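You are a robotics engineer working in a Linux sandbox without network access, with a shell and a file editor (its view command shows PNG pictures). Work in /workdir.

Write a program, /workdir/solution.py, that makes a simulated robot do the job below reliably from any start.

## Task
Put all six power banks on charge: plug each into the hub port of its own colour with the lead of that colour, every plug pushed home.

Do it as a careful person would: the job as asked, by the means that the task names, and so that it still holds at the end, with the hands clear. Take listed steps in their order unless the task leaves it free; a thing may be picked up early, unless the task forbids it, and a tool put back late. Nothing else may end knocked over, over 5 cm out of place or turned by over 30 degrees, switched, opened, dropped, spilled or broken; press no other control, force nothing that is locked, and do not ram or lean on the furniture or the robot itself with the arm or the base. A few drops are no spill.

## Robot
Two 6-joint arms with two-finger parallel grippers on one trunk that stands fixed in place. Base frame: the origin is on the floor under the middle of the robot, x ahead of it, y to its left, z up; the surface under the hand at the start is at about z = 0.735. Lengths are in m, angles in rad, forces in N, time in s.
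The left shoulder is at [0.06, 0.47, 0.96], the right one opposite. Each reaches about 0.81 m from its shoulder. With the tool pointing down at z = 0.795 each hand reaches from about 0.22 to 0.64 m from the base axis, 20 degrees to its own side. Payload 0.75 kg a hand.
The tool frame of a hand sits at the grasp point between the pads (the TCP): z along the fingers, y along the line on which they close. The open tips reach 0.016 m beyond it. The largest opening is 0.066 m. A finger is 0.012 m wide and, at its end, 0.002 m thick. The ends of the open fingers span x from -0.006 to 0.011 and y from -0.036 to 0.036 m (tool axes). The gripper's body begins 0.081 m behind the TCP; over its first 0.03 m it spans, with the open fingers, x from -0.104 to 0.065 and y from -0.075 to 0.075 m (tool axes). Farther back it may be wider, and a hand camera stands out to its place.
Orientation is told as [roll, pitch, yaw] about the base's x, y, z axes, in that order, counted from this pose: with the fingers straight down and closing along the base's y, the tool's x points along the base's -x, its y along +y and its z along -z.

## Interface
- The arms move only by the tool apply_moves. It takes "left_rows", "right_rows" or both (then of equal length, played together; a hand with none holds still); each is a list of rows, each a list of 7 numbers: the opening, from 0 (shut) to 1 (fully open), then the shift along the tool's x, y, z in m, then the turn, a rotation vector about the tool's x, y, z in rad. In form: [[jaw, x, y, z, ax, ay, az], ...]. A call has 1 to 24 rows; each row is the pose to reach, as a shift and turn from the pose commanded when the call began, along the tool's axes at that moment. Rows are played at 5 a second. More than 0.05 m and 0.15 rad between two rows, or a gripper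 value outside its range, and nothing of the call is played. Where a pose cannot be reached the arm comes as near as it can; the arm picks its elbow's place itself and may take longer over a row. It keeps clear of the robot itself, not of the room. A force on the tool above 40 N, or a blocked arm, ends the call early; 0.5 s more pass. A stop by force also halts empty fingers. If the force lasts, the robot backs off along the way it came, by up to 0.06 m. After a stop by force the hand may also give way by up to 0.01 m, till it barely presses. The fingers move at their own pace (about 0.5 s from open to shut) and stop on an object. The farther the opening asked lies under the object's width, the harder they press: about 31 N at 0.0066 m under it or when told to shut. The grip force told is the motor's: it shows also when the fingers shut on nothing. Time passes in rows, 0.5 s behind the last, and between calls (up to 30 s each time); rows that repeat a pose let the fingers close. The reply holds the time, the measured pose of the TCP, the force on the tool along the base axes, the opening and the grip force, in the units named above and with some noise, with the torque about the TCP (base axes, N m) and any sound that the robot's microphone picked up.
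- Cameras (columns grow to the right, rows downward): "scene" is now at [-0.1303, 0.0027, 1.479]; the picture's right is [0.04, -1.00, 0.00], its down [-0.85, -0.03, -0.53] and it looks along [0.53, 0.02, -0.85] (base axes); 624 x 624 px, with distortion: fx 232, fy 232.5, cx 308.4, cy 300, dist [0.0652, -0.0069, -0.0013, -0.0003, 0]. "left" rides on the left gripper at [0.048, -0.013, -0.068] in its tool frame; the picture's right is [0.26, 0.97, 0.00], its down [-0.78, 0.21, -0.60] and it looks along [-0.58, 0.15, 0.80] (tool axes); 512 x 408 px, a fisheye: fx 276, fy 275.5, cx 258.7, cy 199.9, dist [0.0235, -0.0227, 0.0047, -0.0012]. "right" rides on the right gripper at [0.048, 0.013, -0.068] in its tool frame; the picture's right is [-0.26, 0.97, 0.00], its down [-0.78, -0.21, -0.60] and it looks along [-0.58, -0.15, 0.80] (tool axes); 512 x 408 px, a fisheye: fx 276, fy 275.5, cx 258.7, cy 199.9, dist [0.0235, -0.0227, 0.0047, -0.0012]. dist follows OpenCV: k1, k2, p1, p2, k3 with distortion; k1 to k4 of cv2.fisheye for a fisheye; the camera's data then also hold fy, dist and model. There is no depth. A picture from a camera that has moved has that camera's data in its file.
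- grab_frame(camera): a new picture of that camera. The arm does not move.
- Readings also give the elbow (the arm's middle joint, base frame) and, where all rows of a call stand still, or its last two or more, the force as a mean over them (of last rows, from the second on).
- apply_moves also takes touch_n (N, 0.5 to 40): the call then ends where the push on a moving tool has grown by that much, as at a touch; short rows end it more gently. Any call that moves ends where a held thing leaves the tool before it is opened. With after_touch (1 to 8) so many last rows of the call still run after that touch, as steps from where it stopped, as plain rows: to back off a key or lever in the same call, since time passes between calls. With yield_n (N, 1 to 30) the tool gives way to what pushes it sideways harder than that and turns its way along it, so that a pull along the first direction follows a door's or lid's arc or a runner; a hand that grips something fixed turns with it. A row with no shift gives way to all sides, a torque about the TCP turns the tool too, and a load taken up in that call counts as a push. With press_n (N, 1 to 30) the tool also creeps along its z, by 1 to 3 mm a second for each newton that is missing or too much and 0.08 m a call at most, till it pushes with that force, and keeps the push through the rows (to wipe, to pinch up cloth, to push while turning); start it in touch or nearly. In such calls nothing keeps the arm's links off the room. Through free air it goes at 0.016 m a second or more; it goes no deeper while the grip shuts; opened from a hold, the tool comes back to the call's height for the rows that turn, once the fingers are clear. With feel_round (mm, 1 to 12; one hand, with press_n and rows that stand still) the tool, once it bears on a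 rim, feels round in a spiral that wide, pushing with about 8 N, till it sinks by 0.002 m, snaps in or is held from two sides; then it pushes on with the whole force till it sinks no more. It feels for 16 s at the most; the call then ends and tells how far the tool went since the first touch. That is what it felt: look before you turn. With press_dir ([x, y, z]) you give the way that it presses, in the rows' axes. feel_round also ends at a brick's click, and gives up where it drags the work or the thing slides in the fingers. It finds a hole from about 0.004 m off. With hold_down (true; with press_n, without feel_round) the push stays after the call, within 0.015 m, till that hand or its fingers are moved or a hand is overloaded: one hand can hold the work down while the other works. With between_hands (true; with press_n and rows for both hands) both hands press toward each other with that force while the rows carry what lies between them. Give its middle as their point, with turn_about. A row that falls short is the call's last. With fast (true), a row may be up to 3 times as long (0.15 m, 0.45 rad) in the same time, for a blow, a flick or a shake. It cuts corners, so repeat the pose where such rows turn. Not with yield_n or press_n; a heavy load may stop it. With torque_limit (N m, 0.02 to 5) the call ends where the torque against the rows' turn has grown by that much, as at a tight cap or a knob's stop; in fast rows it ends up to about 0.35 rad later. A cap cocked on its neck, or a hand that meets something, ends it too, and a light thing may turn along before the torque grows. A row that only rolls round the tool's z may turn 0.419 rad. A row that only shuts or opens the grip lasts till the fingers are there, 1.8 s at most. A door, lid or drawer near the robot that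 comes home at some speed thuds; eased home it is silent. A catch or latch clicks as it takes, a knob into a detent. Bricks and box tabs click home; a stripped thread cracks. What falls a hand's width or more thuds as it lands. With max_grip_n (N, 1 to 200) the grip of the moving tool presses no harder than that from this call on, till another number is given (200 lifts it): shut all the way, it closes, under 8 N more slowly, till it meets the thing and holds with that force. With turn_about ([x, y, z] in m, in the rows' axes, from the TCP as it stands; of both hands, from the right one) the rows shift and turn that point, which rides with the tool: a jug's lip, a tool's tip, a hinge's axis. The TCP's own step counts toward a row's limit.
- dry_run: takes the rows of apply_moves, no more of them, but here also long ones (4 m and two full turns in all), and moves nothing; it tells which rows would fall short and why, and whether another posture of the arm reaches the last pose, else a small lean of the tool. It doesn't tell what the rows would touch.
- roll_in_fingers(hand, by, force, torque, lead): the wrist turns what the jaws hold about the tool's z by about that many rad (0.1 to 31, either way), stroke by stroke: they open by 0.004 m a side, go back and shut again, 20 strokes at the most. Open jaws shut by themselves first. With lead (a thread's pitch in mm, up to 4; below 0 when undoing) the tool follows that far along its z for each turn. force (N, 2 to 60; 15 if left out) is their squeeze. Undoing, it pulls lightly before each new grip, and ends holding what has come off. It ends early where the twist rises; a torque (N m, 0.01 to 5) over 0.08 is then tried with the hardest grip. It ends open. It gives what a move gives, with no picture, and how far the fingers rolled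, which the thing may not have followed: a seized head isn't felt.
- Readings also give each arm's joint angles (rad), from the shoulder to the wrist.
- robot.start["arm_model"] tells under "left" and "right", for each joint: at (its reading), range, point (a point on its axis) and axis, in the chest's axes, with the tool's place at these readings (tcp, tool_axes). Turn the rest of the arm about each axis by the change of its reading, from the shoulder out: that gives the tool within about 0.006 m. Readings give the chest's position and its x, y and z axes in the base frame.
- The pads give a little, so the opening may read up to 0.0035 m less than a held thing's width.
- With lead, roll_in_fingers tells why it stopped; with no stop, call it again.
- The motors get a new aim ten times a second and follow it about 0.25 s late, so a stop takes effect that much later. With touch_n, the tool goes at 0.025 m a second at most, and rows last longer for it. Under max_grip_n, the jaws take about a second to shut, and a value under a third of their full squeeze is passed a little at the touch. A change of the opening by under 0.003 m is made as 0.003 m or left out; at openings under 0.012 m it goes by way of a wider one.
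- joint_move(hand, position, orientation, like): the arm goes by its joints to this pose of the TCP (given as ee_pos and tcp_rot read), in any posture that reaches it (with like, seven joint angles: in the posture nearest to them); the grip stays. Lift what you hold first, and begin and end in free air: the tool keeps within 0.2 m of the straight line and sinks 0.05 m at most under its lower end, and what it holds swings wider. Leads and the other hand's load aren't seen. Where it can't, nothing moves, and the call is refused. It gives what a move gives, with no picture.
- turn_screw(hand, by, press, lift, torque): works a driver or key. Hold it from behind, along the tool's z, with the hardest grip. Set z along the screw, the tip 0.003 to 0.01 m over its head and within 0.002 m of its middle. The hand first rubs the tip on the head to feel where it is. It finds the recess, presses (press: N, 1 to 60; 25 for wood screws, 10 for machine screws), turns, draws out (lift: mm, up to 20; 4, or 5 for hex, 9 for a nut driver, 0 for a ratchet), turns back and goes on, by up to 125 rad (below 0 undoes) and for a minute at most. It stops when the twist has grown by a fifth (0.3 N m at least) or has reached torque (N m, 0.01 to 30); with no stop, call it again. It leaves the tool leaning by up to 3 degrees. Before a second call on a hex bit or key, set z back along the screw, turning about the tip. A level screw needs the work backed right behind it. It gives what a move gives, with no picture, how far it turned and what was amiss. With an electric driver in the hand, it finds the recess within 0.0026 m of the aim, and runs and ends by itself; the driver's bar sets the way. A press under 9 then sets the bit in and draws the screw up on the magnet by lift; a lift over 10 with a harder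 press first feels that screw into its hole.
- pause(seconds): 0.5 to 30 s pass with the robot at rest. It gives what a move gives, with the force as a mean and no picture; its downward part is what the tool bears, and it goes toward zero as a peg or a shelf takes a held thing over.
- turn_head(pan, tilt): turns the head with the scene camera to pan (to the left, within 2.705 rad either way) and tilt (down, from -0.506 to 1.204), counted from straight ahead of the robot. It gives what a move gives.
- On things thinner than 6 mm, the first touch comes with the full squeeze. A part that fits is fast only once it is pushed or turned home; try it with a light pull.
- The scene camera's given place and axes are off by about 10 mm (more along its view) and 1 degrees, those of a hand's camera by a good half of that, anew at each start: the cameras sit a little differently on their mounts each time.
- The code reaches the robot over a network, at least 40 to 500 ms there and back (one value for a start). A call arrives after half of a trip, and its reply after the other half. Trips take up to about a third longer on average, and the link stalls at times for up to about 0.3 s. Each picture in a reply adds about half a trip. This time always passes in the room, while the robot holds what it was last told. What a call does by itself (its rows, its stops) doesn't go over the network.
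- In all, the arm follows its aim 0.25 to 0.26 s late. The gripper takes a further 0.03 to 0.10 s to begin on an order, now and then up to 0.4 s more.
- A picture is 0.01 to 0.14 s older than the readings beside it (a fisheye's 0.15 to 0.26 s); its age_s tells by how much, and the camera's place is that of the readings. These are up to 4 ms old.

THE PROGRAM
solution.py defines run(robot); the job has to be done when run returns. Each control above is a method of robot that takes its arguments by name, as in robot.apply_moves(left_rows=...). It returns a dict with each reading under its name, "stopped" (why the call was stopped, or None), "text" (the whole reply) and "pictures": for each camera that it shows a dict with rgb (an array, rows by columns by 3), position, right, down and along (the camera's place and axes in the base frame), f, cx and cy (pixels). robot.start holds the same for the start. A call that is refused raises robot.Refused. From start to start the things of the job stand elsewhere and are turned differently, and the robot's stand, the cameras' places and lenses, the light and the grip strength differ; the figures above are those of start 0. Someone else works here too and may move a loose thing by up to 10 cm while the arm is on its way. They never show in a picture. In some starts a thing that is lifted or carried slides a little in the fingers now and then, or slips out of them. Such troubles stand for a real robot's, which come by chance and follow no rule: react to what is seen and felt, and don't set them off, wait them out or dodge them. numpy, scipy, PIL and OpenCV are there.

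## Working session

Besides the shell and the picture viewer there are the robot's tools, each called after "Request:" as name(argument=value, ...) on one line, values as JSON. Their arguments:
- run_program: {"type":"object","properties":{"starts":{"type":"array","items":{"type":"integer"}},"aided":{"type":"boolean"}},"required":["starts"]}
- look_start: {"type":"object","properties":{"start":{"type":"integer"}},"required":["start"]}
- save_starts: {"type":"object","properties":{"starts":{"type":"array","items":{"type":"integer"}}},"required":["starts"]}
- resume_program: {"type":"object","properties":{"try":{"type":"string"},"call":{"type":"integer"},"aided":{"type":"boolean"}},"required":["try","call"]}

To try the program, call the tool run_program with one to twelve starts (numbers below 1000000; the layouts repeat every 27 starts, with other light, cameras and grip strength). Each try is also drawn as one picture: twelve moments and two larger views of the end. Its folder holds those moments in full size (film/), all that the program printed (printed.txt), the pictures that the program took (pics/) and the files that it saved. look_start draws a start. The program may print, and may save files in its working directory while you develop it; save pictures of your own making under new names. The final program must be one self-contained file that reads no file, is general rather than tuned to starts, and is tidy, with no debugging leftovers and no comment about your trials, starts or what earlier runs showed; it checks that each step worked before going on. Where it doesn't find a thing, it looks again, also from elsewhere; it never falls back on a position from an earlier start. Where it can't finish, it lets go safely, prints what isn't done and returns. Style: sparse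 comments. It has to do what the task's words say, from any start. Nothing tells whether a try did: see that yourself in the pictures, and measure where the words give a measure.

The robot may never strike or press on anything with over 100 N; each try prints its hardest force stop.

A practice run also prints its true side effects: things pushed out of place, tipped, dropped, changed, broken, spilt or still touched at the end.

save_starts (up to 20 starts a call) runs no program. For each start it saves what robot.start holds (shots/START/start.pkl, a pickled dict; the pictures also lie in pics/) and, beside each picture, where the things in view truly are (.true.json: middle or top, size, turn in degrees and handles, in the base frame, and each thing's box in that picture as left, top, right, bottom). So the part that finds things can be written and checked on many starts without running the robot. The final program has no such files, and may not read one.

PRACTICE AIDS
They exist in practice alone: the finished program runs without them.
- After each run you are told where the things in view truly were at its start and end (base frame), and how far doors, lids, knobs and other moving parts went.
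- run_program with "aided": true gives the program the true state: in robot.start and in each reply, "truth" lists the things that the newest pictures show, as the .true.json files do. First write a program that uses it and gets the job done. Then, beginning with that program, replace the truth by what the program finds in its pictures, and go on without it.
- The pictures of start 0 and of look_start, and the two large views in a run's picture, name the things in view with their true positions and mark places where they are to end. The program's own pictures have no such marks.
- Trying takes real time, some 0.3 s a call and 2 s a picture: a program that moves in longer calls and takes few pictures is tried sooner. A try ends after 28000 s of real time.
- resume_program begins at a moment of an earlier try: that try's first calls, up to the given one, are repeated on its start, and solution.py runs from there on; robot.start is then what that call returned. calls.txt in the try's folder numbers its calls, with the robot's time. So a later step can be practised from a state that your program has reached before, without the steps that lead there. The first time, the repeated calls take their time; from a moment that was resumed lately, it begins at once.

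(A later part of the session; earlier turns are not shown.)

```bash
cd /workdir; cat src/d_arm.py src/e_room.py src/f_plan.py
```

```text
# ---------------------------------------------------------------- the arms

JOINTS = [0, 1, 3, 4, 5, 6]
FULL = 0.066


def between(A, B, t):
    return pose(A[:3, 3] + t * (B[:3, 3] - A[:3, 3]), A[:3, :3] @ rot(t * rotvec(A[:3, :3].T @ B[:3, :3])))


def steps(A, B, shift, turn):
    d = untwist(inv(A) @ B)
    n = int(max(1, np.ceil(norm(d[:3]) / shift), np.ceil(norm(d[3:]) / turn)))
    return [between(A, B, (k + 1) / n) for k in range(n)]


def gap(A, B):
    """The shift and the turn from one pose to another, along the base's axes."""
    return np.r_[B[:3, 3] - A[:3, 3], rotvec(B[:3, :3] @ A[:3, :3].T)]


def moved(T, by):
    return pose(T[:3, 3] + by, T[:3, :3])


def upright(p, yaw=0.0, tilt=0.0):
    """A tool pose with the fingers pointing down, leaning forward by `tilt`."""
    return pose(p, rot((0, 0, yaw)) @ rot((0, -tilt, 0)) @ DOWN)


def trace(poses, shift, turn):
    return [T for A, B in zip(poses, poses[1:]) for T in steps(A, B, shift, turn)]


class Snag(Exception):
    """A step did not work."""


class Arm:
    """One arm.  Poses given to it are true ones; `skew` and `shift` tell how its readings differ from them."""

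    def __init__(self, robot, hand):
        self.robot, self.hand, self.side = robot, hand, 1 if hand == "left" else -1
        start = robot.start
        model = start["arm_model"][hand]
        chest = pose(start["chest position"], np.array(start["chest axes"]).T)
        self.zero, self.range = np.array(model["at"])[JOINTS], np.array(model["range"])[JOINTS]
        self.points = put(chest, np.array(model["point"])[JOINTS])
        self.axes = np.array(model["axis"])[JOINTS] @ chest[:3, :3].T
        self.axes /= np.linalg.norm(self.axes, axis=1, keepdims=True)
        self.rest = chest @ pose(model["tcp"], Rotation.from_matrix(np.array(model["tool_axes"]).T).as_matrix())
        self.skew, self.shift, self.mount, self.jaw = np.eye(3), np.zeros(3), None, 1.0
        # By how much each joint trails its command when it last went down (row 0) or up (row 1).
        self.lags = np.array([[3, 26, 9, 0, 0, 0], [-4, 4, 0, 0, 0, 0]]) * 1e-3
        self.note(start)
        self.aim, self.lag, self.adrift = self.read, np.zeros(6), False

    def reading(self, reply):
        return pose(reply[self.hand + "_ee_pos"], Rotation.from_euler("xyz", reply[self.hand + "_tcp_rot"]).as_matrix() @ DOWN)

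    def note(self, reply):
        of = lambda name: reply[self.hand + "_" + name]
        self.read, self.width, self.grip = self.reading(reply), of("width"), of("grasp_force")
        self.force = np.array(reply.get(self.hand + "_mean force", of("ft_force")))
        q = np.array(of("joint angles"))[JOINTS]
        T, J = self.forward(q)
        weight = np.repeat([100.0, 3.0], 3)
        self.q = q + np.linalg.solve(J.T @ (weight[:, None] * J) + np.eye(6), J.T @ (weight * gap(T, self.read)))

    @property
    def tool(self):
        return pose(self.read[:3, 3] + self.shift, self.skew @ self.read[:3, :3])

    def as_read(self, T):
        return pose(T[:3, 3] - self.shift, self.skew.T @ T[:3, :3])

    def forward(self, q):
        """The tool's pose at these joint angles, and its Jacobian."""
        T, axes, points = np.eye(4), [], []
        for angle, point, axis in zip(q - self.zero, self.points, self.axes):
            axes.append(T[:3, :3] @ axis)
            points.append(put(T, point))
            R = rot(axis * angle)
            T = T @ pose(point - R @ point, R)
        T = T @ self.rest
        return T, np.vstack([np.cross(axes, T[:3, 3] - np.array(points)).T, np.array(axes).T])

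    def solve(self, goal, q):
        """Joint angles near q for a pose as read, and whether they reach it."""
        for _ in range(25):
            T, J = self.forward(q)
            miss = gap(T, goal)
            if norm(miss) < 2e-5:
                break
            step = np.linalg.solve(J.T @ J + 1e-5 * np.eye(6), J.T @ miss)
            q = np.clip(q + step / max(1, norm(step) / 0.4), *self.range.T)
        return q, norm(miss) < 1e-3

    def strain(self, poses):
        """How near each pose takes the arm to its limits: 0 at ease, 1 at a limit or where the wrist would flip."""
        T = np.array(poses)
        R, shoulder, elbow, wrist = self.skew.T @ T[:, :3, :3], *self.points[[1, 2, 4]]
        w = T[:, :3, 3] - self.shift - norm(self.rest[:3, 3] - wrist) * R[:, :, 2] - shoulder
        a, b, d = norm(elbow - shoulder), norm(wrist - elbow), np.linalg.norm(w, axis=1)
        rise = np.arcsin(w[:, 2] / d)
        upper = rise + np.arccos(np.clip((a * a + d * d - b * b) / (2 * a * d), -1, 1))
        fore = rise - np.arccos(np.clip((b * b + d * d - a * a) / (2 * b * d), -1, 1))
        F = Rotation.from_euler("ZY", np.c_[np.arctan2(w[:, 1], w[:, 0]), -fore]).as_matrix()
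        M = F.transpose(0, 2, 1) @ R[:, :, ::-1] * (1, 1, -1)
        twisted, bent, rolled = np.arctan2(M[:, 1, 0], -M[:, 2, 0]), np.arccos(np.clip(M[:, 0, 0], -1, 1)), np.arctan2(M[:, 0, 1], M[:, 0, 2])
        limits = ((d, a + b - 0.07, a + b - 0.006), (d, 0.2, 0.12), (upper, 0.3, 0.17), (bent, 0.5, 0.15), (bent, 1.9, 2.15),
                  (abs(twisted), 1.3, 2.5), (abs(rolled), 2.6, 2.97))
        return np.max([np.maximum((value - easy) / (end - easy), 0) for value, easy, end in limits], 0)

    def rows(self, aims, jaw):
        return [[float(jaw), *map(float, untwist(inv(self.aim) @ T))] for T in aims]

    def play(self, aims, jaw=None, **how):
        """Plays commanded poses."""
        self.jaw = self.jaw if jaw is None else min(1.0, jaw / FULL)
        aims = trace([self.aim] + aims, 0.048, 0.145)
        for k in range(0, len(aims), 24):
            part = aims[k:k + 24]
            self.reply = self.robot.apply_moves(**{self.hand + "_rows": self.rows(part, self.jaw)}, **how)
            self.note(self.reply)
            short = self.reply["stopped"] or "out of reach" in self.reply["text"]
            self.aim = self.read if short else part[-1]
            self.lag = self.q - self.solve(self.aim, self.q)[0]
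            if short:
                self.adrift = True
                log('   SHORT', txt(self))  #D
                raise Snag(f"the {self.hand} hand was stopped")

    def move(self, *goals, jaw=None, step=0.03, rest=1, **how):
        """Goes through the poses in straight lines, each joint's command leading by what its friction takes."""
        path = trace([self.read] + [self.as_read(G) for G in goals], step, 3.5 * step)
        q, q0, lag, way, aims = self.q, self.q, self.lag, np.full(6, -1), []
        anchor = q
        for T in path:
            q = self.solve(T, q)[0]
            going = abs(q - anchor) > 6e-4
            way, anchor = np.where(going, q > anchor, way), np.where(going, q, anchor)
            lag = np.where(way < 0, lag, self.lags[way, range(6)])
            aims.append(self.forward(q - lag)[0])
        self.play(aims + aims[-1:] * rest, jaw, **how)
        for j in np.flatnonzero(way[:3] >= 0):
            change = 0.7 * np.clip(self.lag[j] - lag[j], -0.02, 0.02)
            self.lags[way[j], j] += change
            self.lags[1 - way[j], j] += change * ramp(norm(q - q0), 0.03, 0.3) * 0.5
        self.lags[0] = np.maximum(self.lags[0], self.lags[1])

    def settle(self, goal, within=0.0005, tries=5, **how):
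        for _ in range(tries):
            self.move(goal, **how)
            if norm(self.tool[:3, 3] - goal[:3, 3]) < within:
                break

    def swing(self, goal):
        """Goes by the joints through free air, into the posture that the arm began in."""
        T = self.as_read(goal)
        angles = Rotation.from_matrix(T[:3, :3] @ DOWN).as_euler("xyz")
        like = np.insert(self.solve(T, self.zero)[0], 2, 0.0)
        self.note(self.robot.joint_move(hand=self.hand, position=T[:3, 3].tolist(), orientation=angles.tolist(), like=like.tolist()))
        self.aim, self.adrift = T, False
        self.lag = self.q - self.solve(T, self.q)[0]

    def open_to(self, width, **how):
        self.play([self.aim] * 2, width, **how)

    def look(self, margin=2):
        pic = Picture(self.robot.grab_frame(camera=self.hand)["pictures"][self.hand])
        if self.mount is not None:
            pic.cam = self.tool @ self.mount
            pic.hidden = finger_shadow(pic, self.mount, self.width, margin)
        return pic


# ---------------------------------------------------------------- room for the hand

HUB = (((0, -0.186, -0.02), (0.161, 0.186, 0.057)), ((0.04, -0.18, 0.05), (0.161, 0.18, 0.092)))
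PLATFORM = ((-1, -1, 0.7), (0.175, 1, 0.835))


def lattice(lo, hi, spacing):
    return np.stack(np.meshgrid(*(np.linspace(a, b, int((b - a) / spacing) + 2) for a, b in zip(lo, hi))), -1).reshape(-1, 3)


def hand_points(width):
    """Points on the fingers, and points on the rest of the hand, in the tool's axes."""
    fingers = [finger_corner(width, side, which, z) for side in (1, -1) for which in ("front out", "back out") for z in np.linspace(TIP, -0.03, 6)]
    roots = lattice((-0.025, -width / 2 - 0.028, -0.06), (0.024, width / 2 + 0.028, -0.035), 0.02)
    bar = lattice((-0.04, -0.075, -0.15), (0.04, 0.075, -0.081), 0.03)
    spine = lattice((-0.104, -0.035, -0.17), (0.07, 0.035, -0.081), 0.035)
    camera = lattice((0.035, -0.035, -0.08), (0.07, 0.035, -0.06), 0.025)
    return np.array(fingers), np.vstack([roots, bar, spine, camera])


def box_gap(P, lo, hi):
    return np.linalg.norm(np.maximum(np.maximum(lo - P, P - hi), 0), axis=-1) + np.minimum(np.maximum(lo - P, P - hi).max(-1), 0)


def clearance(poses, width, station):
    """For each tool pose, the hand's distance from the hub and the platform, and but for the fingers from the table."""
    fingers, rest = (put_all(np.array(poses), P) for P in hand_points(width))
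    local = put(inv(station), np.concatenate([fingers, rest], 1))
    gaps = [box_gap(local, *box).min(1) for box in HUB] + [box_gap(rest, *PLATFORM).min(1), rest[..., 2].min(1) - TABLE]
    return np.min(gaps, 0)


# ---------------------------------------------------------------- choosing grips and ways

CARRY = 0.08
STAND_OFF = 0.02
TILTS = (0.45, 0.55, 0.35, 0.65, 0.25, 0.12, 0.0)
SPARE = 0.012
Plan = namedtuple("Plan", "cost arm tilt turned goal docks")


def name(key):
    return f"{('wide', 'narrow')[key[1]]} {COLOURS[key[0]]} plug"


def mate(key):
    return key[0], 1 - key[1]


def port(key):
    colour, kind = key
    return pose((0, PORT_Y[colour], PORT_Z) if kind == WIDE else (BANK_X, BANK_Y[colour], BANK_Z))


def grip_pose(X, kind, tilt, turned=False, back=0.7):
    """The tool's pose for taking a plug by its narrow sides, the fingertips just clear of what it lies on."""
    tips = put(X, (-back * BODY[kind][0], 0, 0)) + (0.005 * np.sin(tilt) - 0.003) * EZ
    return upright(tips, heading(X) + np.pi * turned, tilt) @ pose(-TIP * EZ)


def usual_hold(kind, tilt, turned=False):
    return inv(grip_pose(pose(), kind, tilt, turned))


def effort(arm, poses, width, station):
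    """The cost of working at each pose; infinite where the arm or the hand has too little room."""
    cost = arm.strain(poses) ** 2
    near = np.flatnonzero(cost < 0.72)
    room = np.zeros(len(cost))
    if len(near):
        room[near] = clearance(np.array(poses)[near], width, station)
    return np.where(room > 0.005, cost + ramp(room, 0.012, 0.005) * 0.5, np.inf)


def passable(arm, poses, width, station, room):
    path = trace([poses[0], *poses], 0.015, 0.06)
    strain, gaps = arm.strain(path), clearance(path, width, station)
    return strain.max() < max(1, strain[0] + 0.05) and gaps.min() > min(room, gaps[0] - 0.002, gaps[-1] - 0.002)


def eased(arm, T, height):
    """The pose with its fingertips at least so high, drawn toward the shoulder or pushed from it where that is needed."""
    T = moved(T, max(0, TABLE + height + TIP - T[2, 3]) * EZ)
    inward = np.r_[arm.points[1][:2] - T[:2, 3], 0]
    options = [moved(T, t * inward / norm(inward)) for t in (0, 0.015, 0.03, 0.06, -0.03, -0.06)]
    return options[np.maximum(arm.strain(options), 0.6).argmin()]


def at_ease(arm, T):
    away = T[:2, 3] - arm.points[1][:2]
    return eased(arm, upright(T[:3, 3], np.arctan2(away[1], away[0]), 0), 0.15)


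def free_way(arm, goal, width, station):
    """A way for the empty hand that stays above the leads."""
    here = arm.tool
    up, over = eased(arm, here, 0.13), eased(arm, goal, 0.13)
    ways = [[up, over, goal], [up, at_ease(arm, up), over, goal], [up, at_ease(arm, over), over, goal],
            [up, at_ease(arm, up), at_ease(arm, over), over, goal]]
    if norm(gap(here, goal)[:2]) < 0.03:
        ways.insert(0, [goal])
    return next((way for way in ways if passable(arm, [here] + way, width, station, 0.012)), None)


def carry_way(arm, key, hold, start, end, station, loose):
    """Tool poses that draw a lead low and sideways along the front of the hub, so that its other end stays on the table."""
    a, b = inv(station) @ start, inv(station) @ end
    spots = [a[:2, 3]]
    if a[0, 3] > -0.035 and abs(a[1, 3]) > 0.18:
        spots.append(np.array([-0.045, np.sign(a[1, 3]) * 0.24]))
    spots.append(np.array([min(b[0, 3], -0.045), b[1, 3]]))
    lengths = np.cumsum([0] + [norm(q - p) + 1e-6 for p, q in zip(spots, spots[1:])])
    marks = np.unique(np.r_[min(0.04, lengths[-1] / 3), lengths[1:], max(lengths[-1] - 0.07, lengths[-1] * 2 / 3)])
    points = np.c_[np.interp(marks, lengths, [p[0] for p in spots]), np.interp(marks, lengths, [p[1] for p in spots])]
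    share = marks / lengths[-1]
    even = heading(a) + (heading(b) - heading(a)) * share
    ahead = np.sign(b[1, 3] - a[1, 3]) * np.minimum(1, 3 * np.minimum(share, 1 - share) + 0.5 * (share < 1) * (share > 0.5))
    width = BODY[key[1]][1]
    for veer in (1.0, 0.5, 0) if loose and abs(b[1, 3] - a[1, 3]) > 0.15 else (0,):
        for dip in (0, 0.2, 0.4):
            plugs = [station @ flat(x, y, max(CARRY, b[2, 3]), yaw + veer * turn) @ pose(R=rot((0, dip * (t < 1) * np.sign(-hold[0, 0]), 0)))
                     for (x, y), yaw, turn, t in zip(points, even, ahead, share)]
            way = [X @ inv(hold) for X in [moved(start, 0.02 * EZ)] + plugs + [end]]
            if passable(arm, [start @ inv(hold)] + way, width, station, 0.008):
                return way
    return None


def stand_off(key, station):
    return station @ port(key) @ pose(-(BLADE[key[1]][0] + STAND_OFF) * EX)


def dock_effort(arm, key, hold, station):
    poses = [stand_off(key, station) @ inv(hold), station @ port(key) @ inv(hold)]
    return arm.strain(poses).max() ** 2 if np.isfinite(effort(arm, poses[:1], BODY[key[1]][1], station)[0]) and arm.strain(poses[1:])[0] < 0.85 else np.inf


def grips(arms, key, X, station, turned=False):
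    kind = key[1]
    for arm in arms:
        costs = effort(arm, [grip_pose(X, kind, tilt, turned) for tilt in TILTS], BODY[kind][1] + SPARE, station)
        yield from ((cost, arm, tilt) for cost, tilt in zip(costs, TILTS) if np.isfinite(cost))


def plan_direct(arms, key, X, station, loose):
    """One grip from the table to the port."""
    options = [(cost + 2 * dock_effort(arm, key, usual_hold(key[1], tilt), station) + 3 * (tilt - 0.45) ** 2, arm, tilt)
               for cost, arm, tilt in grips(arms, key, X, station)]
    goal = stand_off(key, station)
    for cost, arm, tilt in sorted(options, key=lambda option: option[0]):
        if np.isfinite(cost) and carry_way(arm, key, usual_hold(key[1], tilt), X, goal, station, loose):
            return Plan(cost, arm, tilt, False, goal, True)
    return None


def plan_relay(arms, key, X, station, loose, edge, taken):
    """A move to a free place on the table from which one grip reaches the port."""
    kind, width = key[1], BODY[key[1]][1] + SPARE
    grid = np.array([(x, y, yaw) for x in np.arange(-0.14, -0.035, 0.02) for y in np.arange(-0.34, 0.35, 0.02) for yaw in np.linspace(-1.5, 1.5, 7)])
    spots = np.array([station @ flat(x, y, BODY[kind][2] / 2, yaw) for x, y, yaw in grid])
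    along = put_all(spots, np.outer([0.01, -0.02, -0.045], EX))
    room = np.linalg.norm(along[:, :, None, :2] - taken[None, None, :, :2], axis=-1).min((1, 2))
    cost = 3 * ramp(room, 0.045, 0.015) + 0.15 * grid[:, 2] ** 2 + 3 * np.linalg.norm(spots[:, :2, 3] - X[:2, 3], axis=1)
    cost += 2 * ramp(along[:, :, 0].min(1), edge + 0.05, edge + 0.015)
    ok = along[:, :, 0].min(1) > edge + 0.012
    if not loose:
        ok &= np.linalg.norm(along[:, 2] - put(station @ port(mate(key)), -0.06 * EX), axis=1) < 0.2
    spots, cost = spots[ok], cost[ok]
    onward = np.full(len(spots), np.inf)
    for arm in arms:
        for tilt in TILTS:
            docking = 2 * dock_effort(arm, key, usual_hold(kind, tilt), station) + 3 * (tilt - 0.45) ** 2
            if np.isfinite(docking):
                onward = np.minimum(onward, docking + 1.5 * effort(arm, spots @ inv(usual_hold(kind, tilt)), width, station))
    ok = np.isfinite(onward)
    spots, cost, options = spots[ok], (cost + onward)[ok], []
    for turned in (False, True) if len(spots) else ():
        for first, arm, tilt in grips(arms, key, X, station, turned):
            total = cost + first + turned + (tilt - 0.35) ** 2 + effort(arm, spots @ inv(usual_hold(kind, tilt, turned)), width, station)
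            options += [Plan(total[k], arm, tilt, turned, spots[k], False) for k in np.argsort(total)[:4] if np.isfinite(total[k])]
    for plan in sorted(options, key=lambda plan: plan.cost):
        if carry_way(plan.arm, key, usual_hold(kind, plan.tilt, plan.turned), X, plan.goal, station, loose):
            return plan
    return None
```

```bash
cd /workdir; cat src/g_job.py src/h_run.py
```

```text
# ---------------------------------------------------------------- the job

KEYS = [(colour, kind) for colour in range(6) for kind in (WIDE, NARROW)]
STIFFNESS = np.array([120, 250, 280, 50, 120, 15.0])
SLIPS = [(0, 0, 0), (0.004, 0, 0), (-0.004, 0, 0), (0, 0.003, 0), (0, -0.003, 0), (0, -0.006, 0), (0, 0, 0.2), (0, 0, -0.2), (0, 0, 0.45), (0, 0, -0.45)]
Sighting = namedtuple("Sighting", "pose rank crowd")


def plug_outline(pic, X, kind, pad=0.0, grow=0):
    half = BODY[kind] / 2 + pad
    return pic.outline(put(X, corners((-BODY[kind][0] - BOOT[0] - pad, -half[1], -half[2]), (BLADE[kind][0] + pad, half[1], half[2]))), grow)


def crowding(pic, key, X, back):
    """How much of the room that the fingers need is taken by cords or plugs."""
    colour, kind = key
    x, half = -back * BODY[kind][0], BODY[kind][1] / 2
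    beside = lattice((x - 0.009, half + 0.001, -0.002), (x + 0.009, half + 0.011, -0.002), 0.001)
    uv = pic.pixels(put(X, np.r_[beside, beside * (1, -1, 1)]))
    shown = pic.sees(uv) & ~pic.lookup(plug_outline(pic, X, kind, grow=2), uv)
    return float((pic.lookup(pic.maps, uv).max(0)[shown] > 0.5).sum() / max(shown.sum(), 100))


def level_hold(hold, kind):
    """The pads centre a plug and set it square; only its place between them and its pitch are free."""
    back = pose(-0.7 * BODY[kind][0] * EX)
    T = hold @ back
    ahead = T[:3, 0] * (1, 0, 1) / norm(T[[0, 2], 0])
    side = np.sign(T[1, 1]) * EY
    return pose(T[:3, 3] * (1, 0, 1), np.c_[ahead, side, np.cross(ahead, side)]) @ inv(back)


class Job:
    def __init__(self, robot):
        self.robot, self.arms = robot, [Arm(robot, "left"), Arm(robot, "right")]
        self.station, self.edge, self.bank_shift, self.gripped = None, 0.28, np.zeros(6), None
        self.seen, self.guess, self.tries = {}, {}, Counter()
        self.fresh, self.offered, self.home = set(), set(), set()

    # ------------------------------------------------------------ getting about

    def rest_pose(self, arm):
        return upright((0.36, 0.5 * arm.side, 1.05))

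    def travel(self, arm, goal, width=None):
        for other in self.arms:
            if other is not arm and norm(gap(other.tool, self.rest_pose(other))[:3]) > 0.05:
                self.go(other, self.rest_pose(other), FULL)
        self.go(arm, goal, width)

    def go(self, arm, goal, width):
        way = free_way(arm, goal, max(width or 0, arm.width), self.station)
        if way is None:
            raise Snag("found no way for the hand")
        if arm.tool[2, 3] < TABLE + 0.11 and len(way) > 1:
            arm.move(way.pop(0), rest=0)
        arm.move(*way, jaw=width, step=0.04)

    def recover(self):
        """Lets go of what is held, low over the table if it can, and brings the hands clear."""
        for arm in self.arms:
            for step in (self.let_go, self.rise):
                try:
                    step(arm)
                except (Snag, self.robot.Refused):
                    pass

    def let_go(self, arm):
        if arm.jaw > 0:
            return
        try:
            over = put(inv(self.station), put(arm.tool, TIP * EZ))
            if arm.width > 0.005 and (over[0] < -0.035 or abs(over[1]) > 0.22):
                arm.move(moved(arm.tool, min(0, 0.012 - over[2]) * EZ), step=0.01)
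        finally:
            arm.open_to(arm.width + 0.01)

    def rise(self, arm):
        if arm.tool[2, 3] < TABLE + 0.14:
            arm.move(arm.tool @ pose(-0.03 * EZ))
            arm.move(eased(arm, arm.tool, 0.15))
        if arm.adrift:
            arm.swing(self.rest_pose(arm))

    # ------------------------------------------------------------ setting up

    def calibrate(self, arm):
        """Finds where the hand's camera sits, from pictures of the fingers."""
        for x, y, tilt in ((0.40, 0.40, 0), (0.40, 0.52, 0.2), (0.46, 0.46, 0.6)):
            arm.move(upright((x, y * arm.side, 0.96), 0, tilt))
            shots = []
            for width in (0.036, FULL):
                arm.open_to(width)
                shots.append((arm.look(), arm.width))
            fit = fit_mount(shots, inv(arm.read) @ shots[-1][0].told)
            log('mount', arm.hand, show(inv(fit.pose)), '%.2f' % fit.share)  #D
            if fit.share > 0.8:
                arm.mount = inv(fit.pose)
                return arm.move(self.rest_pose(arm))
        raise Snag("could not find the fingers in their camera's picture")

    def fit_station(self, pic, S, pivot, sigma, rough, filled=()):
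        start = station_search(pic, S, pivot, sigma)[0] if rough else None
        views = [(pic, pic.cam, lambda M: station_edges(M, self.bank_shift, self.home | set(filled)))]
        return Fit(views, S, pivot, sigma, (8, 5, 3, 2, 1.5), start=start, groups=15, grow=0.4, slack=[(1 + k, EY, 0.0008) for k in range(6)])

    def find_station(self):
        """Finds the hub and the table's edge, and squares each arm's readings with the hub."""
        scene = Picture(self.robot.grab_frame(camera="scene")["pictures"]["scene"])
        score, rough = station_from_afar(scene)
        if score < 0.4:
            raise Snag("did not find the hub")
        self.station, views = rough, []
        for arm in self.arms:
            for x, y, z in ((-0.03, 0.15, 0.13), (-0.06, 0.17, 0.16), (-0.05, 0.12, 0.14)):
                self.travel(arm, eased(arm, upright(put(rough, (x, y * arm.side, z)), heading(rough), 0.5), 0), FULL)
                pic = shot(arm, 'station')
                fit = self.fit_station(pic, rough, pose(pic.cam[:3, 3]), np.r_[0.025, 0.025, 0.015, 0.06, 0.06, 0.07], True)
                log('station', arm.hand, '%.2f %d' % (fit.share, fit.count), show(fit.pose), fit.slack * 1e3)  #D
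                if fit.share > 0.75 and fit.count > 70:
                    break
            else:
                raise Snag("could not make out the hub's ports")
            self.bank_shift += fit.slack
            views.append((arm.read, inv(fit.pose) @ arm.tool))
        read, local = (np.array([view[k][:2, 3] for view in views]) for k in (0, 1))
        yaw = wrap(np.arctan2(*(read[0] - read[1])[::-1]) - np.arctan2(*(local[0] - local[1])[::-1]))
        self.station = flat(*(read.mean(0) - rot(yaw * EZ)[:2, :2] @ local.mean(0)), TABLE, yaw)
        for arm, (read, local) in zip(self.arms, views):
            T = self.station @ local
            arm.skew, arm.shift = T[:3, :3] @ read[:3, :3].T, T[:3, 3] - read[:3, 3]
        xs = np.arange(0.15, rough[0, 3] - 0.06, 0.003)
        light = np.median(scene.from_above(scene.rgb.mean(-1), xs, rough[1, 3] + np.linspace(-0.25, 0.25, 50), TABLE)[0], 1)
        dark = np.flatnonzero(light < 0.72 * light[-5:].mean())
        self.edge = (xs[dark[-1]] if len(dark) else xs[0]) + self.station[0, 3] - rough[0, 3]
        log('S', show(self.station), 'edge %.3f' % self.edge, [(a.shift * 1e3, rotvec(a.skew) / DEG) for a in self.arms])  #D

    # ------------------------------------------------------------ finding plugs

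    def table_picture(self, arm, tag):
        pic = shot(arm, tag)
        for box in HUB:
            pic.hidden |= pic.outline(put(self.station, corners(np.maximum(box[0], (-1, -1, 0.004)), box[1])))
        for key in self.home:
            pic.hidden |= plug_outline(pic, self.station @ port(key), key[1], 0.004)
        return pic

    def glance(self, spot, height, colours):
        """Looks down at a place on the table and notes the loose plugs of these colours."""
        options = [(arm, upright((spot[0] - height * np.tan(tilt) + shift, spot[1], TABLE + height), 0, tilt))
                   for tilt, shift in ((0, 0), (-0.25, 0.02), (0.25, -0.01), (0.5, -0.02)) for arm in self.arms]
        costs = [max(arm.strain([T])[0], 0.6) + 0.01 * k + 0.05 * (arm.tool[2, 3] > 1) for k, (arm, T) in enumerate(options)]
        arm, T = options[np.argmin(costs)]
        self.travel(arm, eased(arm, T, 0), FULL)
        pic = self.table_picture(arm, 'glance')
        for colour in colours:
            kinds = [kind for kind in (WIDE, NARROW) if (colour, kind) not in self.home]
            for at in thick_spots(pic, colour, np.add(spot[:2], (0.04, 0)), 0.2) if kinds else ():
                (score, X), kind = max(((plug_guess(pic, colour, kind, at), kind) for kind in kinds), key=lambda guess: guess[0][0])
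                key, rank = (colour, kind), score - norm(X[:3, 3] - pic.cam[:3, 3])
                log('   saw', name(key), '%.2f' % score, X[:2, 3] * 1e3, '%.0f' % (heading(X) / DEG))  #D
                if score > 0.55 and (key not in self.fresh or rank > self.seen[key].rank):
                    self.seen[key] = Sighting(X, rank, min(crowding(pic, key, X, back) for back in (0.45, 0.7)))
                    self.guess[key] = X[:2, 3]
                    self.fresh.add(key)

    def viewpoints(self):
        y, near = self.station[1, 3], max(self.edge + 0.08, 0.31)
        side = [(near, 0.2), (near, 0.42), (near + 0.14, 0.45), (near + 0.28, 0.46), (near + 0.28, 0.3), (near + 0.14, 0.28)]
        return [np.array([x, y + sign * dy]) for sign in (1, -1) for x, dy in side] + [np.array([near, y])]

    def clear_view(self, key):
        return key in self.fresh and self.seen[key].rank > 0.5

    def survey(self):
        for spot in self.viewpoints():
            colours = {key[0] for key in KEYS if key not in self.home and not self.clear_view(key)}
            own = {colour for colour in colours if (colour < 3) == (spot[1] > self.station[1, 3])}
            if own:
                self.glance(spot, 0.17, own)

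    def locate(self, key):
        """Looks for a plug where it should be, and then all over the table."""
        self.fresh -= {key, mate(key)}
        guess = self.guess.get(key, put(self.station, (0, 0.3 if key[0] < 3 else -0.3, 0))[:2])
        spots = [(guess, 0.14)] + [(spot, 0.17) for spot in sorted(self.viewpoints(), key=lambda spot: norm(spot - guess))]
        for k, (spot, height) in enumerate(spots):
            self.glance(spot, height, {key[0]})
            if self.clear_view(key) or (key in self.fresh and k >= 3):
                return
        if key not in self.fresh:
            self.seen.pop(key, None)
            raise Snag(f"did not find the {name(key)}")

    # ------------------------------------------------------------ choosing the next step

    def taken(self, key):
        """Points on the table where other leads lie."""
        points = [np.full((1, 3), 9.0)]
        for other in KEYS:
            if other in self.home and mate(other) in self.home:
                points.append(put(self.station @ port(other), lattice((-0.115 - port(other)[0, 3], -0.01, 0), (0, 0.01, 0), 0.015)))
            elif other in self.seen and other not in self.home and other != key:
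                points.append(put(self.seen[other].pose, np.outer(np.arange(0.01, -0.14 if other[0] != key[0] else -0.04, -0.01), EX)))
        return np.vstack(points)

    def plan(self, key):
        X, loose = self.seen[key].pose, mate(key) not in self.home
        direct = plan_direct(self.arms, key, X, self.station, loose)
        if direct and direct.cost < 1.2:
            return direct
        relay = plan_relay(self.arms, key, X, self.station, loose, self.edge, self.taken(key))
        return relay if relay and (not direct or relay.cost + 0.3 < direct.cost) else direct

    def next_plug(self):
        """A lead that is begun is finished first; then comes the lead nearest to the hub's front, by its inner plug."""
        def cost(key):
            if mate(key) in self.home:
                return 0.25 * self.tries[key] - 1
            if key not in self.seen:
                return 0.8 + 0.25 * self.tries[key]
            X, crowd = self.seen[key].pose, self.seen[key].crowd
            other = self.seen.get(mate(key), self.seen[key]).pose
            here, there = (put(inv(self.station) @ T, -0.02 * EX) for T in (X, other))
            lead = (here + there) / 2
            outer = (here[1] - there[1]) * (1 if key[0] < 3 else -1) > 0
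            blocked = not any(grips(self.arms, key, X, self.station))
            return np.hypot(lead[0] + 0.1, lead[1]) + 0.12 * outer + 0.3 * blocked + 0.3 * ramp(crowd, 0.02, 0.15) + 0.06 * self.tries[key]
        return min((key for key in KEYS if key not in self.home and self.tries[key] < 12), key=cost, default=None)

    # ------------------------------------------------------------ taking and carrying

    def pick(self, key, plan, X, on_table=True):
        """Takes a plug and tells its pose in the tool's axes."""
        arm, (colour, kind), back = plan.arm, key, 0.7
        width = BODY[kind][1]
        above = lambda height: moved(grip_pose(X, kind, plan.tilt, plan.turned, back), height * EZ)
        wide = 0.04 if clearance([above(0.012)], 0.04, self.station)[0] > 0.008 else width + SPARE
        self.travel(arm, above(0.045), wide)
        if on_table:
            pic = self.table_picture(arm, 'mid')
            starts = [X] + [plug_guess(pic, colour, kind, at)[1] for at in thick_spots(pic, colour, put(X, -0.012 * EX), 0.035)]
            fits = [fit_plug(pic, key, start, (0.004, 0.004, 0.006, 0.05, 0.07, 0.08)) for start in starts if abs(wrap(heading(start) - heading(X))) < 0.3]
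            fit = max(fits, key=lambda fit: fit.merit)
        else:
            fit = self.fit_seated(shot(arm, 'mid'), key)[0]
        log(' mid %.2f %d' % (fit.share, fit.count), show(fit.pose))  #D
        if fit.share < 0.55 or fit.count < 20:
            raise Snag(f"the {name(key)} is not where it was")
        X = fit.pose
        if on_table:
            back = min((0.7, 0.55, 0.4, 0.82), key=lambda back: crowding(pic, key, X, back) + 0.03 * abs(back - 0.7))
        arm.settle(above(0.012), 0.0015, 2)
        fit = fit_plug(shot(arm, 'near'), key, X, (0.003, 0.003, 0.003, 0.04, 0.05, 0.04))
        log(' near %.2f %d' % (fit.share, fit.count), show(fit.pose), back)  #D
        if fit.share < 0.5:
            raise Snag(f"lost sight of the {name(key)}")
        X = fit.pose
        arm.settle(above(0.01), 0.0015, 2, jaw=width + SPARE)
        arm.settle(above(0), 0.001, 2, step=0.005)
        log(' down', gap(above(0), arm.tool)[:3] * 1e3, arm.force)  #D
        fit = fit_plug(shot(arm, 'open'), key, X, (0.0012, 0.001, 0.001, 0.02, 0.02, 0.02))
        hold = inv(arm.tool) @ (fit.pose if fit.share > 0.55 else X)
        arm.open_to(0)
        log(' open %.2f %d' % (fit.share, fit.count), show(hold), 'width', arm.width, arm.grip)  #D
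        if not -0.003 < arm.width - width < 0.0003:
            raise Snag(f"missed the {name(key)}")
        self.gripped = level_hold(hold, kind)
        return self.gripped

    def check_grip(self, arm, key):
        if arm.width < BODY[key[1]][1] - 0.004:
            self.guess[key] = arm.tool[:2, 3]
            raise Snag(f"the {name(key)} slipped out of the fingers")

    def carry(self, key, plan, hold):
        arm, loose = plan.arm, mate(key) not in self.home
        start = arm.tool @ hold
        way = carry_way(arm, key, hold, start, plan.goal, self.station, loose)
        if way is None:
            raise Snag(f"found no way for the {name(key)}")
        try:
            arm.move(*way[:-1], step=0.015)
        finally:
            self.guess[key] = arm.tool[:2, 3]
            if loose:
                trail = self.guess.get(mate(key), start[:2, 3]) - plan.goal[:2, 3]
                self.guess[mate(key)] = plan.goal[:2, 3] + trail * min(1, 0.24 / norm(trail))
        self.check_grip(arm, key)
        log(' carried', arm.force, arm.width)  #D

    def lay_down(self, arm, key, hold, X):
        arm.settle(moved(X @ inv(hold), 0.003 * EZ), 0.002, 2, step=0.012)
        self.release(arm)
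        self.guess[key] = X[:2, 3]

    def release(self, arm):
        arm.open_to(arm.width + 0.011)
        arm.move(arm.tool @ pose(-0.035 * EZ), step=0.012)

    # ------------------------------------------------------------ plugging in

    def fit_hold(self, pic, arm, key, hold):
        """The plug's pose between the pads; where it doesn't fit well, a wider search shows whether it has slid."""
        X, last, hidden = arm.tool @ self.gripped, arm.tool @ hold, pic.hidden
        pic.hidden = finger_shadow(pic, arm.mount, arm.width, 0, (np.sign(arm.mount[1, 3]),))
        fit = kept = fit_plug(pic, key, X, (0.0012, 0.0003, 0.0012, 0.01, 0.05, 0.01), [last])
        if kept.share < 0.72:
            pivot = last @ pose(-0.7 * BODY[key[1]][0] * EX)
            starts = [pivot @ twist((x, 0, z, 0, pitch, 0)) @ inv(pivot) @ last for x, z, pitch in SLIPS]
            slid = fit_plug(pic, key, X, (0.004, 0.0003, 0.003, 0.01, 0.2, 0.01), starts)
            if slid.merit > kept.merit + 6:
                fit, self.gripped = slid, level_hold(inv(arm.tool) @ slid.pose, key[1])
        pic.hidden = hidden
        self.holdinfo = 'p %d %.2f%s' % (fit.count, fit.share, ' SLID(%.2f)' % kept.share * (fit is not kept))  #D
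        return inv(arm.tool) @ fit.pose if fit.share > 0.45 else hold

    def fit_port(self, pic, key, S, rough):
        """The station's pose and the port's."""
        for other in self.home - {key}:
            pic.hidden |= plug_outline(pic, S @ port(other), other[1], 0.002)
        sigma = np.r_[[0.008 if rough else 0.003] * 3, [0.015 if rough else 0.006] * 3]
        fit = self.fit_station(pic, S, S @ port(key), sigma, rough)
        if fit.share < 0.65:
            fit = max(fit, self.fit_station(pic, S, S @ port(key), 2.5 * sigma, True), key=lambda fit: fit.merit)
        self.portinfo = 's %d %.2f' % (fit.count, fit.share)  #D
        if fit.share < 0.5 or fit.count < 16:
            log(self.portinfo)  #D
            raise Snag("could not make out the port")
        return fit.pose, fit.pose @ port(key) @ pose((self.bank_shift + fit.slack)[key[0]] * (key[1] == NARROW) * EY)

    def fit_seated(self, pic, key):
        """The fit of a plug in its port, and how far it stands out."""
        hidden = pic.hidden.copy()
        pic.hidden |= plug_outline(pic, self.station @ port(key), key[1], 0.002)
        _, P = self.fit_port(pic, key, self.station, True)
        pic.hidden = hidden
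        fit = fit_plug(pic, key, P, (0.005, 0.0005, 0.0005, 0.02, 0.04, 0.03), [P @ pose(-t * EX) for t in (0, 0.003, 0.006)], blade=False)
        log('  seat', self.portinfo, 'p %d %.2f' % (fit.count, fit.share), show(inv(P) @ fit.pose))  #D
        return fit, -(inv(P) @ fit.pose)[0, 3]

    def sight(self, arm, key, hold, S, tag, rough=False):
        """The plug's pose in the hand, the station's pose and the port's, all from one picture."""
        self.check_grip(arm, key)
        pic = shot(arm, tag, 1)
        hold = self.fit_hold(pic, arm, key, hold)
        pic.hidden |= plug_outline(pic, arm.tool @ hold, key[1], grow=1)
        S, P = self.fit_port(pic, key, S, rough)
        log('  %-5s' % tag, self.holdinfo, self.portinfo, 'hold', hold[:3, 3] * 1e3, '%.1f' % (np.arctan2(hold[2, 0], -hold[0, 0]) / DEG), 'tip', show(inv(P) @ arm.tool @ hold @ pose(BLADE[key[1]][0] * EX)))  #D
        return hold, S, P

    def stroke(self, arm, aim, axis):
        """Backs off and comes up to a commanded pose in one even move, so that the joints' friction repeats."""
        back = moved(aim, -STAND_OFF * axis)
        arm.play(steps(arm.aim, back, 0.01, 0.05) + [back] + steps(back, aim, 0.004, 1) + [aim])

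    def line_up(self, arm, key, hold, S, P, offset):
        """Brings the tip of the blade into the mouth of the port."""
        tip = pose(BLADE[key[1]][0] * EX)
        wanted = lambda depth: P @ pose(np.r_[depth, offset]) @ inv(hold @ tip)
        arm.move(wanted(-0.006), step=0.004)
        for k in range(9):
            hold, S, P = self.sight(arm, key, hold, S, 'al%d' % k)
            miss = untwist(inv(P @ pose(np.r_[0, offset])) @ arm.tool @ hold @ tip)
            if abs(miss[1:3]).max() < 0.0007 + 0.0001 * k and miss[0] > -0.0015 and norm(miss[3:]) < 0.05:
                return hold, S, P
            change = gap(arm.tool, wanted(0.0005 if k else -0.0005)) * (0.7 if k else 1)
            self.stroke(arm, pose(arm.aim[:3, 3] + change[:3], rot(change[3:]) @ arm.aim[:3, :3]), P[:3, 0])
        raise Snag(f"could not line up the {name(key)}")

    def push(self, arm, P):
        """Pushes straight in, harder while nothing gives; tells whether the plug snapped home."""
        axis, start, lag, J = P[:3, 0], arm.read, arm.lag, arm.forward(arm.q)[1]
        lever = start[:3, :3] @ (0.013 * EZ)
        force, side, gone, snapped = 1.5, np.zeros(3), 0.0, False

        def press(force, lead):
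            q = arm.solve(moved(start, (gone + lead) * axis), arm.q)[0]
            wrench = force * axis + side
            aim = arm.forward(q - lag + J.T @ np.r_[wrench, np.cross(lever, wrench)] / STIFFNESS)[0]
            arm.play(steps(arm.aim, aim, 0.004, 1) + [aim] * 2)

        while force < (14 if gone < 0.0015 else 22) and gone < 0.014 and -arm.force @ axis < 32:
            press(force, 0.001)
            shift = put(arm.read, 0.013 * EZ) - put(start, 0.013 * EZ)
            before, gone = gone, shift @ axis
            side = P[:3, :3] @ np.clip(side @ P[:3, :3] - shift @ P[:3, :3] * (0, 400, 1000), (0, -3, -7), (0, 3, 7))
            log('   push %.1f' % force, shift @ P[:3, :3] * 1e3, (side @ P[:3, :3])[1:], 'F', arm.force @ P[:3, :3], *txt(arm))  #D
            if snapped:
                break
            snapped = "snap" in arm.reply["text"]
            if gone - before < 0.001 and not snapped:
                force += 2.5 if force < 9 else 2
        side = np.zeros(3)
        press(-1, 0)
        return snapped

    def dock(self, arm, key, hold):
        """Puts a held plug into its port and lets go; if it won't enter, it is laid down in front of the hub."""
        self.offered.add(key)
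        hold, S, P = self.sight(arm, key, hold, self.station, 'entry', True)
        arm.move(stand_off(key, S) @ inv(hold), step=0.012)
        hold, S, P = self.sight(arm, key, hold, S, 'down', True)
        try:
            for offset in ((0, 0), (0, 0), (0, 0.0012), (0, -0.0012)):
                hold, S, P = self.line_up(arm, key, hold, S, P, np.array(offset))
                if self.push(arm, P):
                    return self.release(arm)
                hold, S, P = self.sight(arm, key, hold, S, 'end')
                if put(inv(P) @ arm.tool @ hold, BLADE[key[1]][0] * EX)[0] > 0.003:
                    return self.release(arm)
                arm.move(stand_off(key, S) @ inv(hold), step=0.004)
            raise Snag(f"the {name(key)} did not go in")
        except Snag:
            if arm.width > 0.005:
                X = S @ flat(-0.06, port(key)[1, 3], BODY[key[1]][2] / 2, 0)
                arm.move(stand_off(key, S) @ inv(hold), moved(X, port(key)[2, 3] * EZ) @ inv(hold), step=0.008)
                self.lay_down(arm, key, hold, X)
            raise
        finally:
            self.station = flat(*S[:2, 3], TABLE, heading(S))

    def port_plan(self, key):
        options = [(dock_effort(arm, key, usual_hold(key[1], tilt), self.station) + (tilt - 0.45) ** 2, arm, tilt) for arm in self.arms for tilt in TILTS]
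        cost, arm, tilt = min(options, key=lambda option: option[0])
        return Plan(cost, arm, tilt, False, None, True)

    def inspect(self, key, arm=None):
        """Looks at a port and notes whether its plug is home; tells the plug's pose if it is in there at all."""
        plan = self.port_plan(key)
        for height in ([None] if arm else []) + [0.04, 0.02]:
            if height:
                arm = plan.arm
                self.travel(arm, moved(grip_pose(self.station @ port(key), key[1], plan.tilt), height * EZ), 0.04)
            else:
                arm.open_to(0.04)
            fit, out = self.fit_seated(shot(arm, 'seat'), key)
            if fit.share > 0.55 and fit.count > 12:
                (self.home.add if out < 0.0015 else self.home.discard)(key)
                return fit.pose
        self.home.discard(key)
        self.offered.discard(key)
        return None

    def step(self, key):
        """Brings a plug a step nearer home."""
        X = self.inspect(key) if key in self.offered else None
        if key in self.home:
            return
        if X is not None:
            plan = self.port_plan(key)
            self.push(plan.arm, self.sight(plan.arm, key, self.pick(key, plan, X, False), self.station, 'again', True)[2])
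            self.release(plan.arm)
        else:
            self.locate(key)
            plan, X = self.plan(key), self.seen[key].pose
            if plan is None:
                raise Snag(f"found no grip for the {name(key)}")
            log('PLAN', name(key), 'cost %.2f' % plan.cost, plan.arm.hand, plan.tilt, plan.turned, 'dock' if plan.docks else show(inv(self.station) @ plan.goal), 'from', show(inv(self.station) @ X))  #D
            hold = self.pick(key, plan, X)
            self.carry(key, plan, hold)
            if not plan.docks:
                return self.lay_down(plan.arm, key, hold, plan.goal)
            self.dock(plan.arm, key, hold)
        self.inspect(key, plan.arm)

    def work(self):
        for arm in self.arms:
            arm.move(self.rest_pose(arm))
        for arm in self.arms:
            self.calibrate(arm)
        self.find_station()
        self.survey()
        key = self.next_plug()
        while key is not None:
            self.tries[key] += 1
            try:
                self.step(key)
                log('HOME' if key in self.home else 'STEP', name(key), CALLS[0])  #D
                if key not in self.home and self.tries[key] % 3:
                    continue
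            except (Snag, self.robot.Refused) as trouble:
                print(f"{trouble}; looking again")
                self.recover()
                if sum(self.tries.values()) > len(self.home) + LIMIT[0]: break  #D
            key = self.next_plug()
        for arm in self.arms:
            self.go(arm, self.rest_pose(arm), FULL)


def run(robot):
    job = Job(robot)
    job.work()
```

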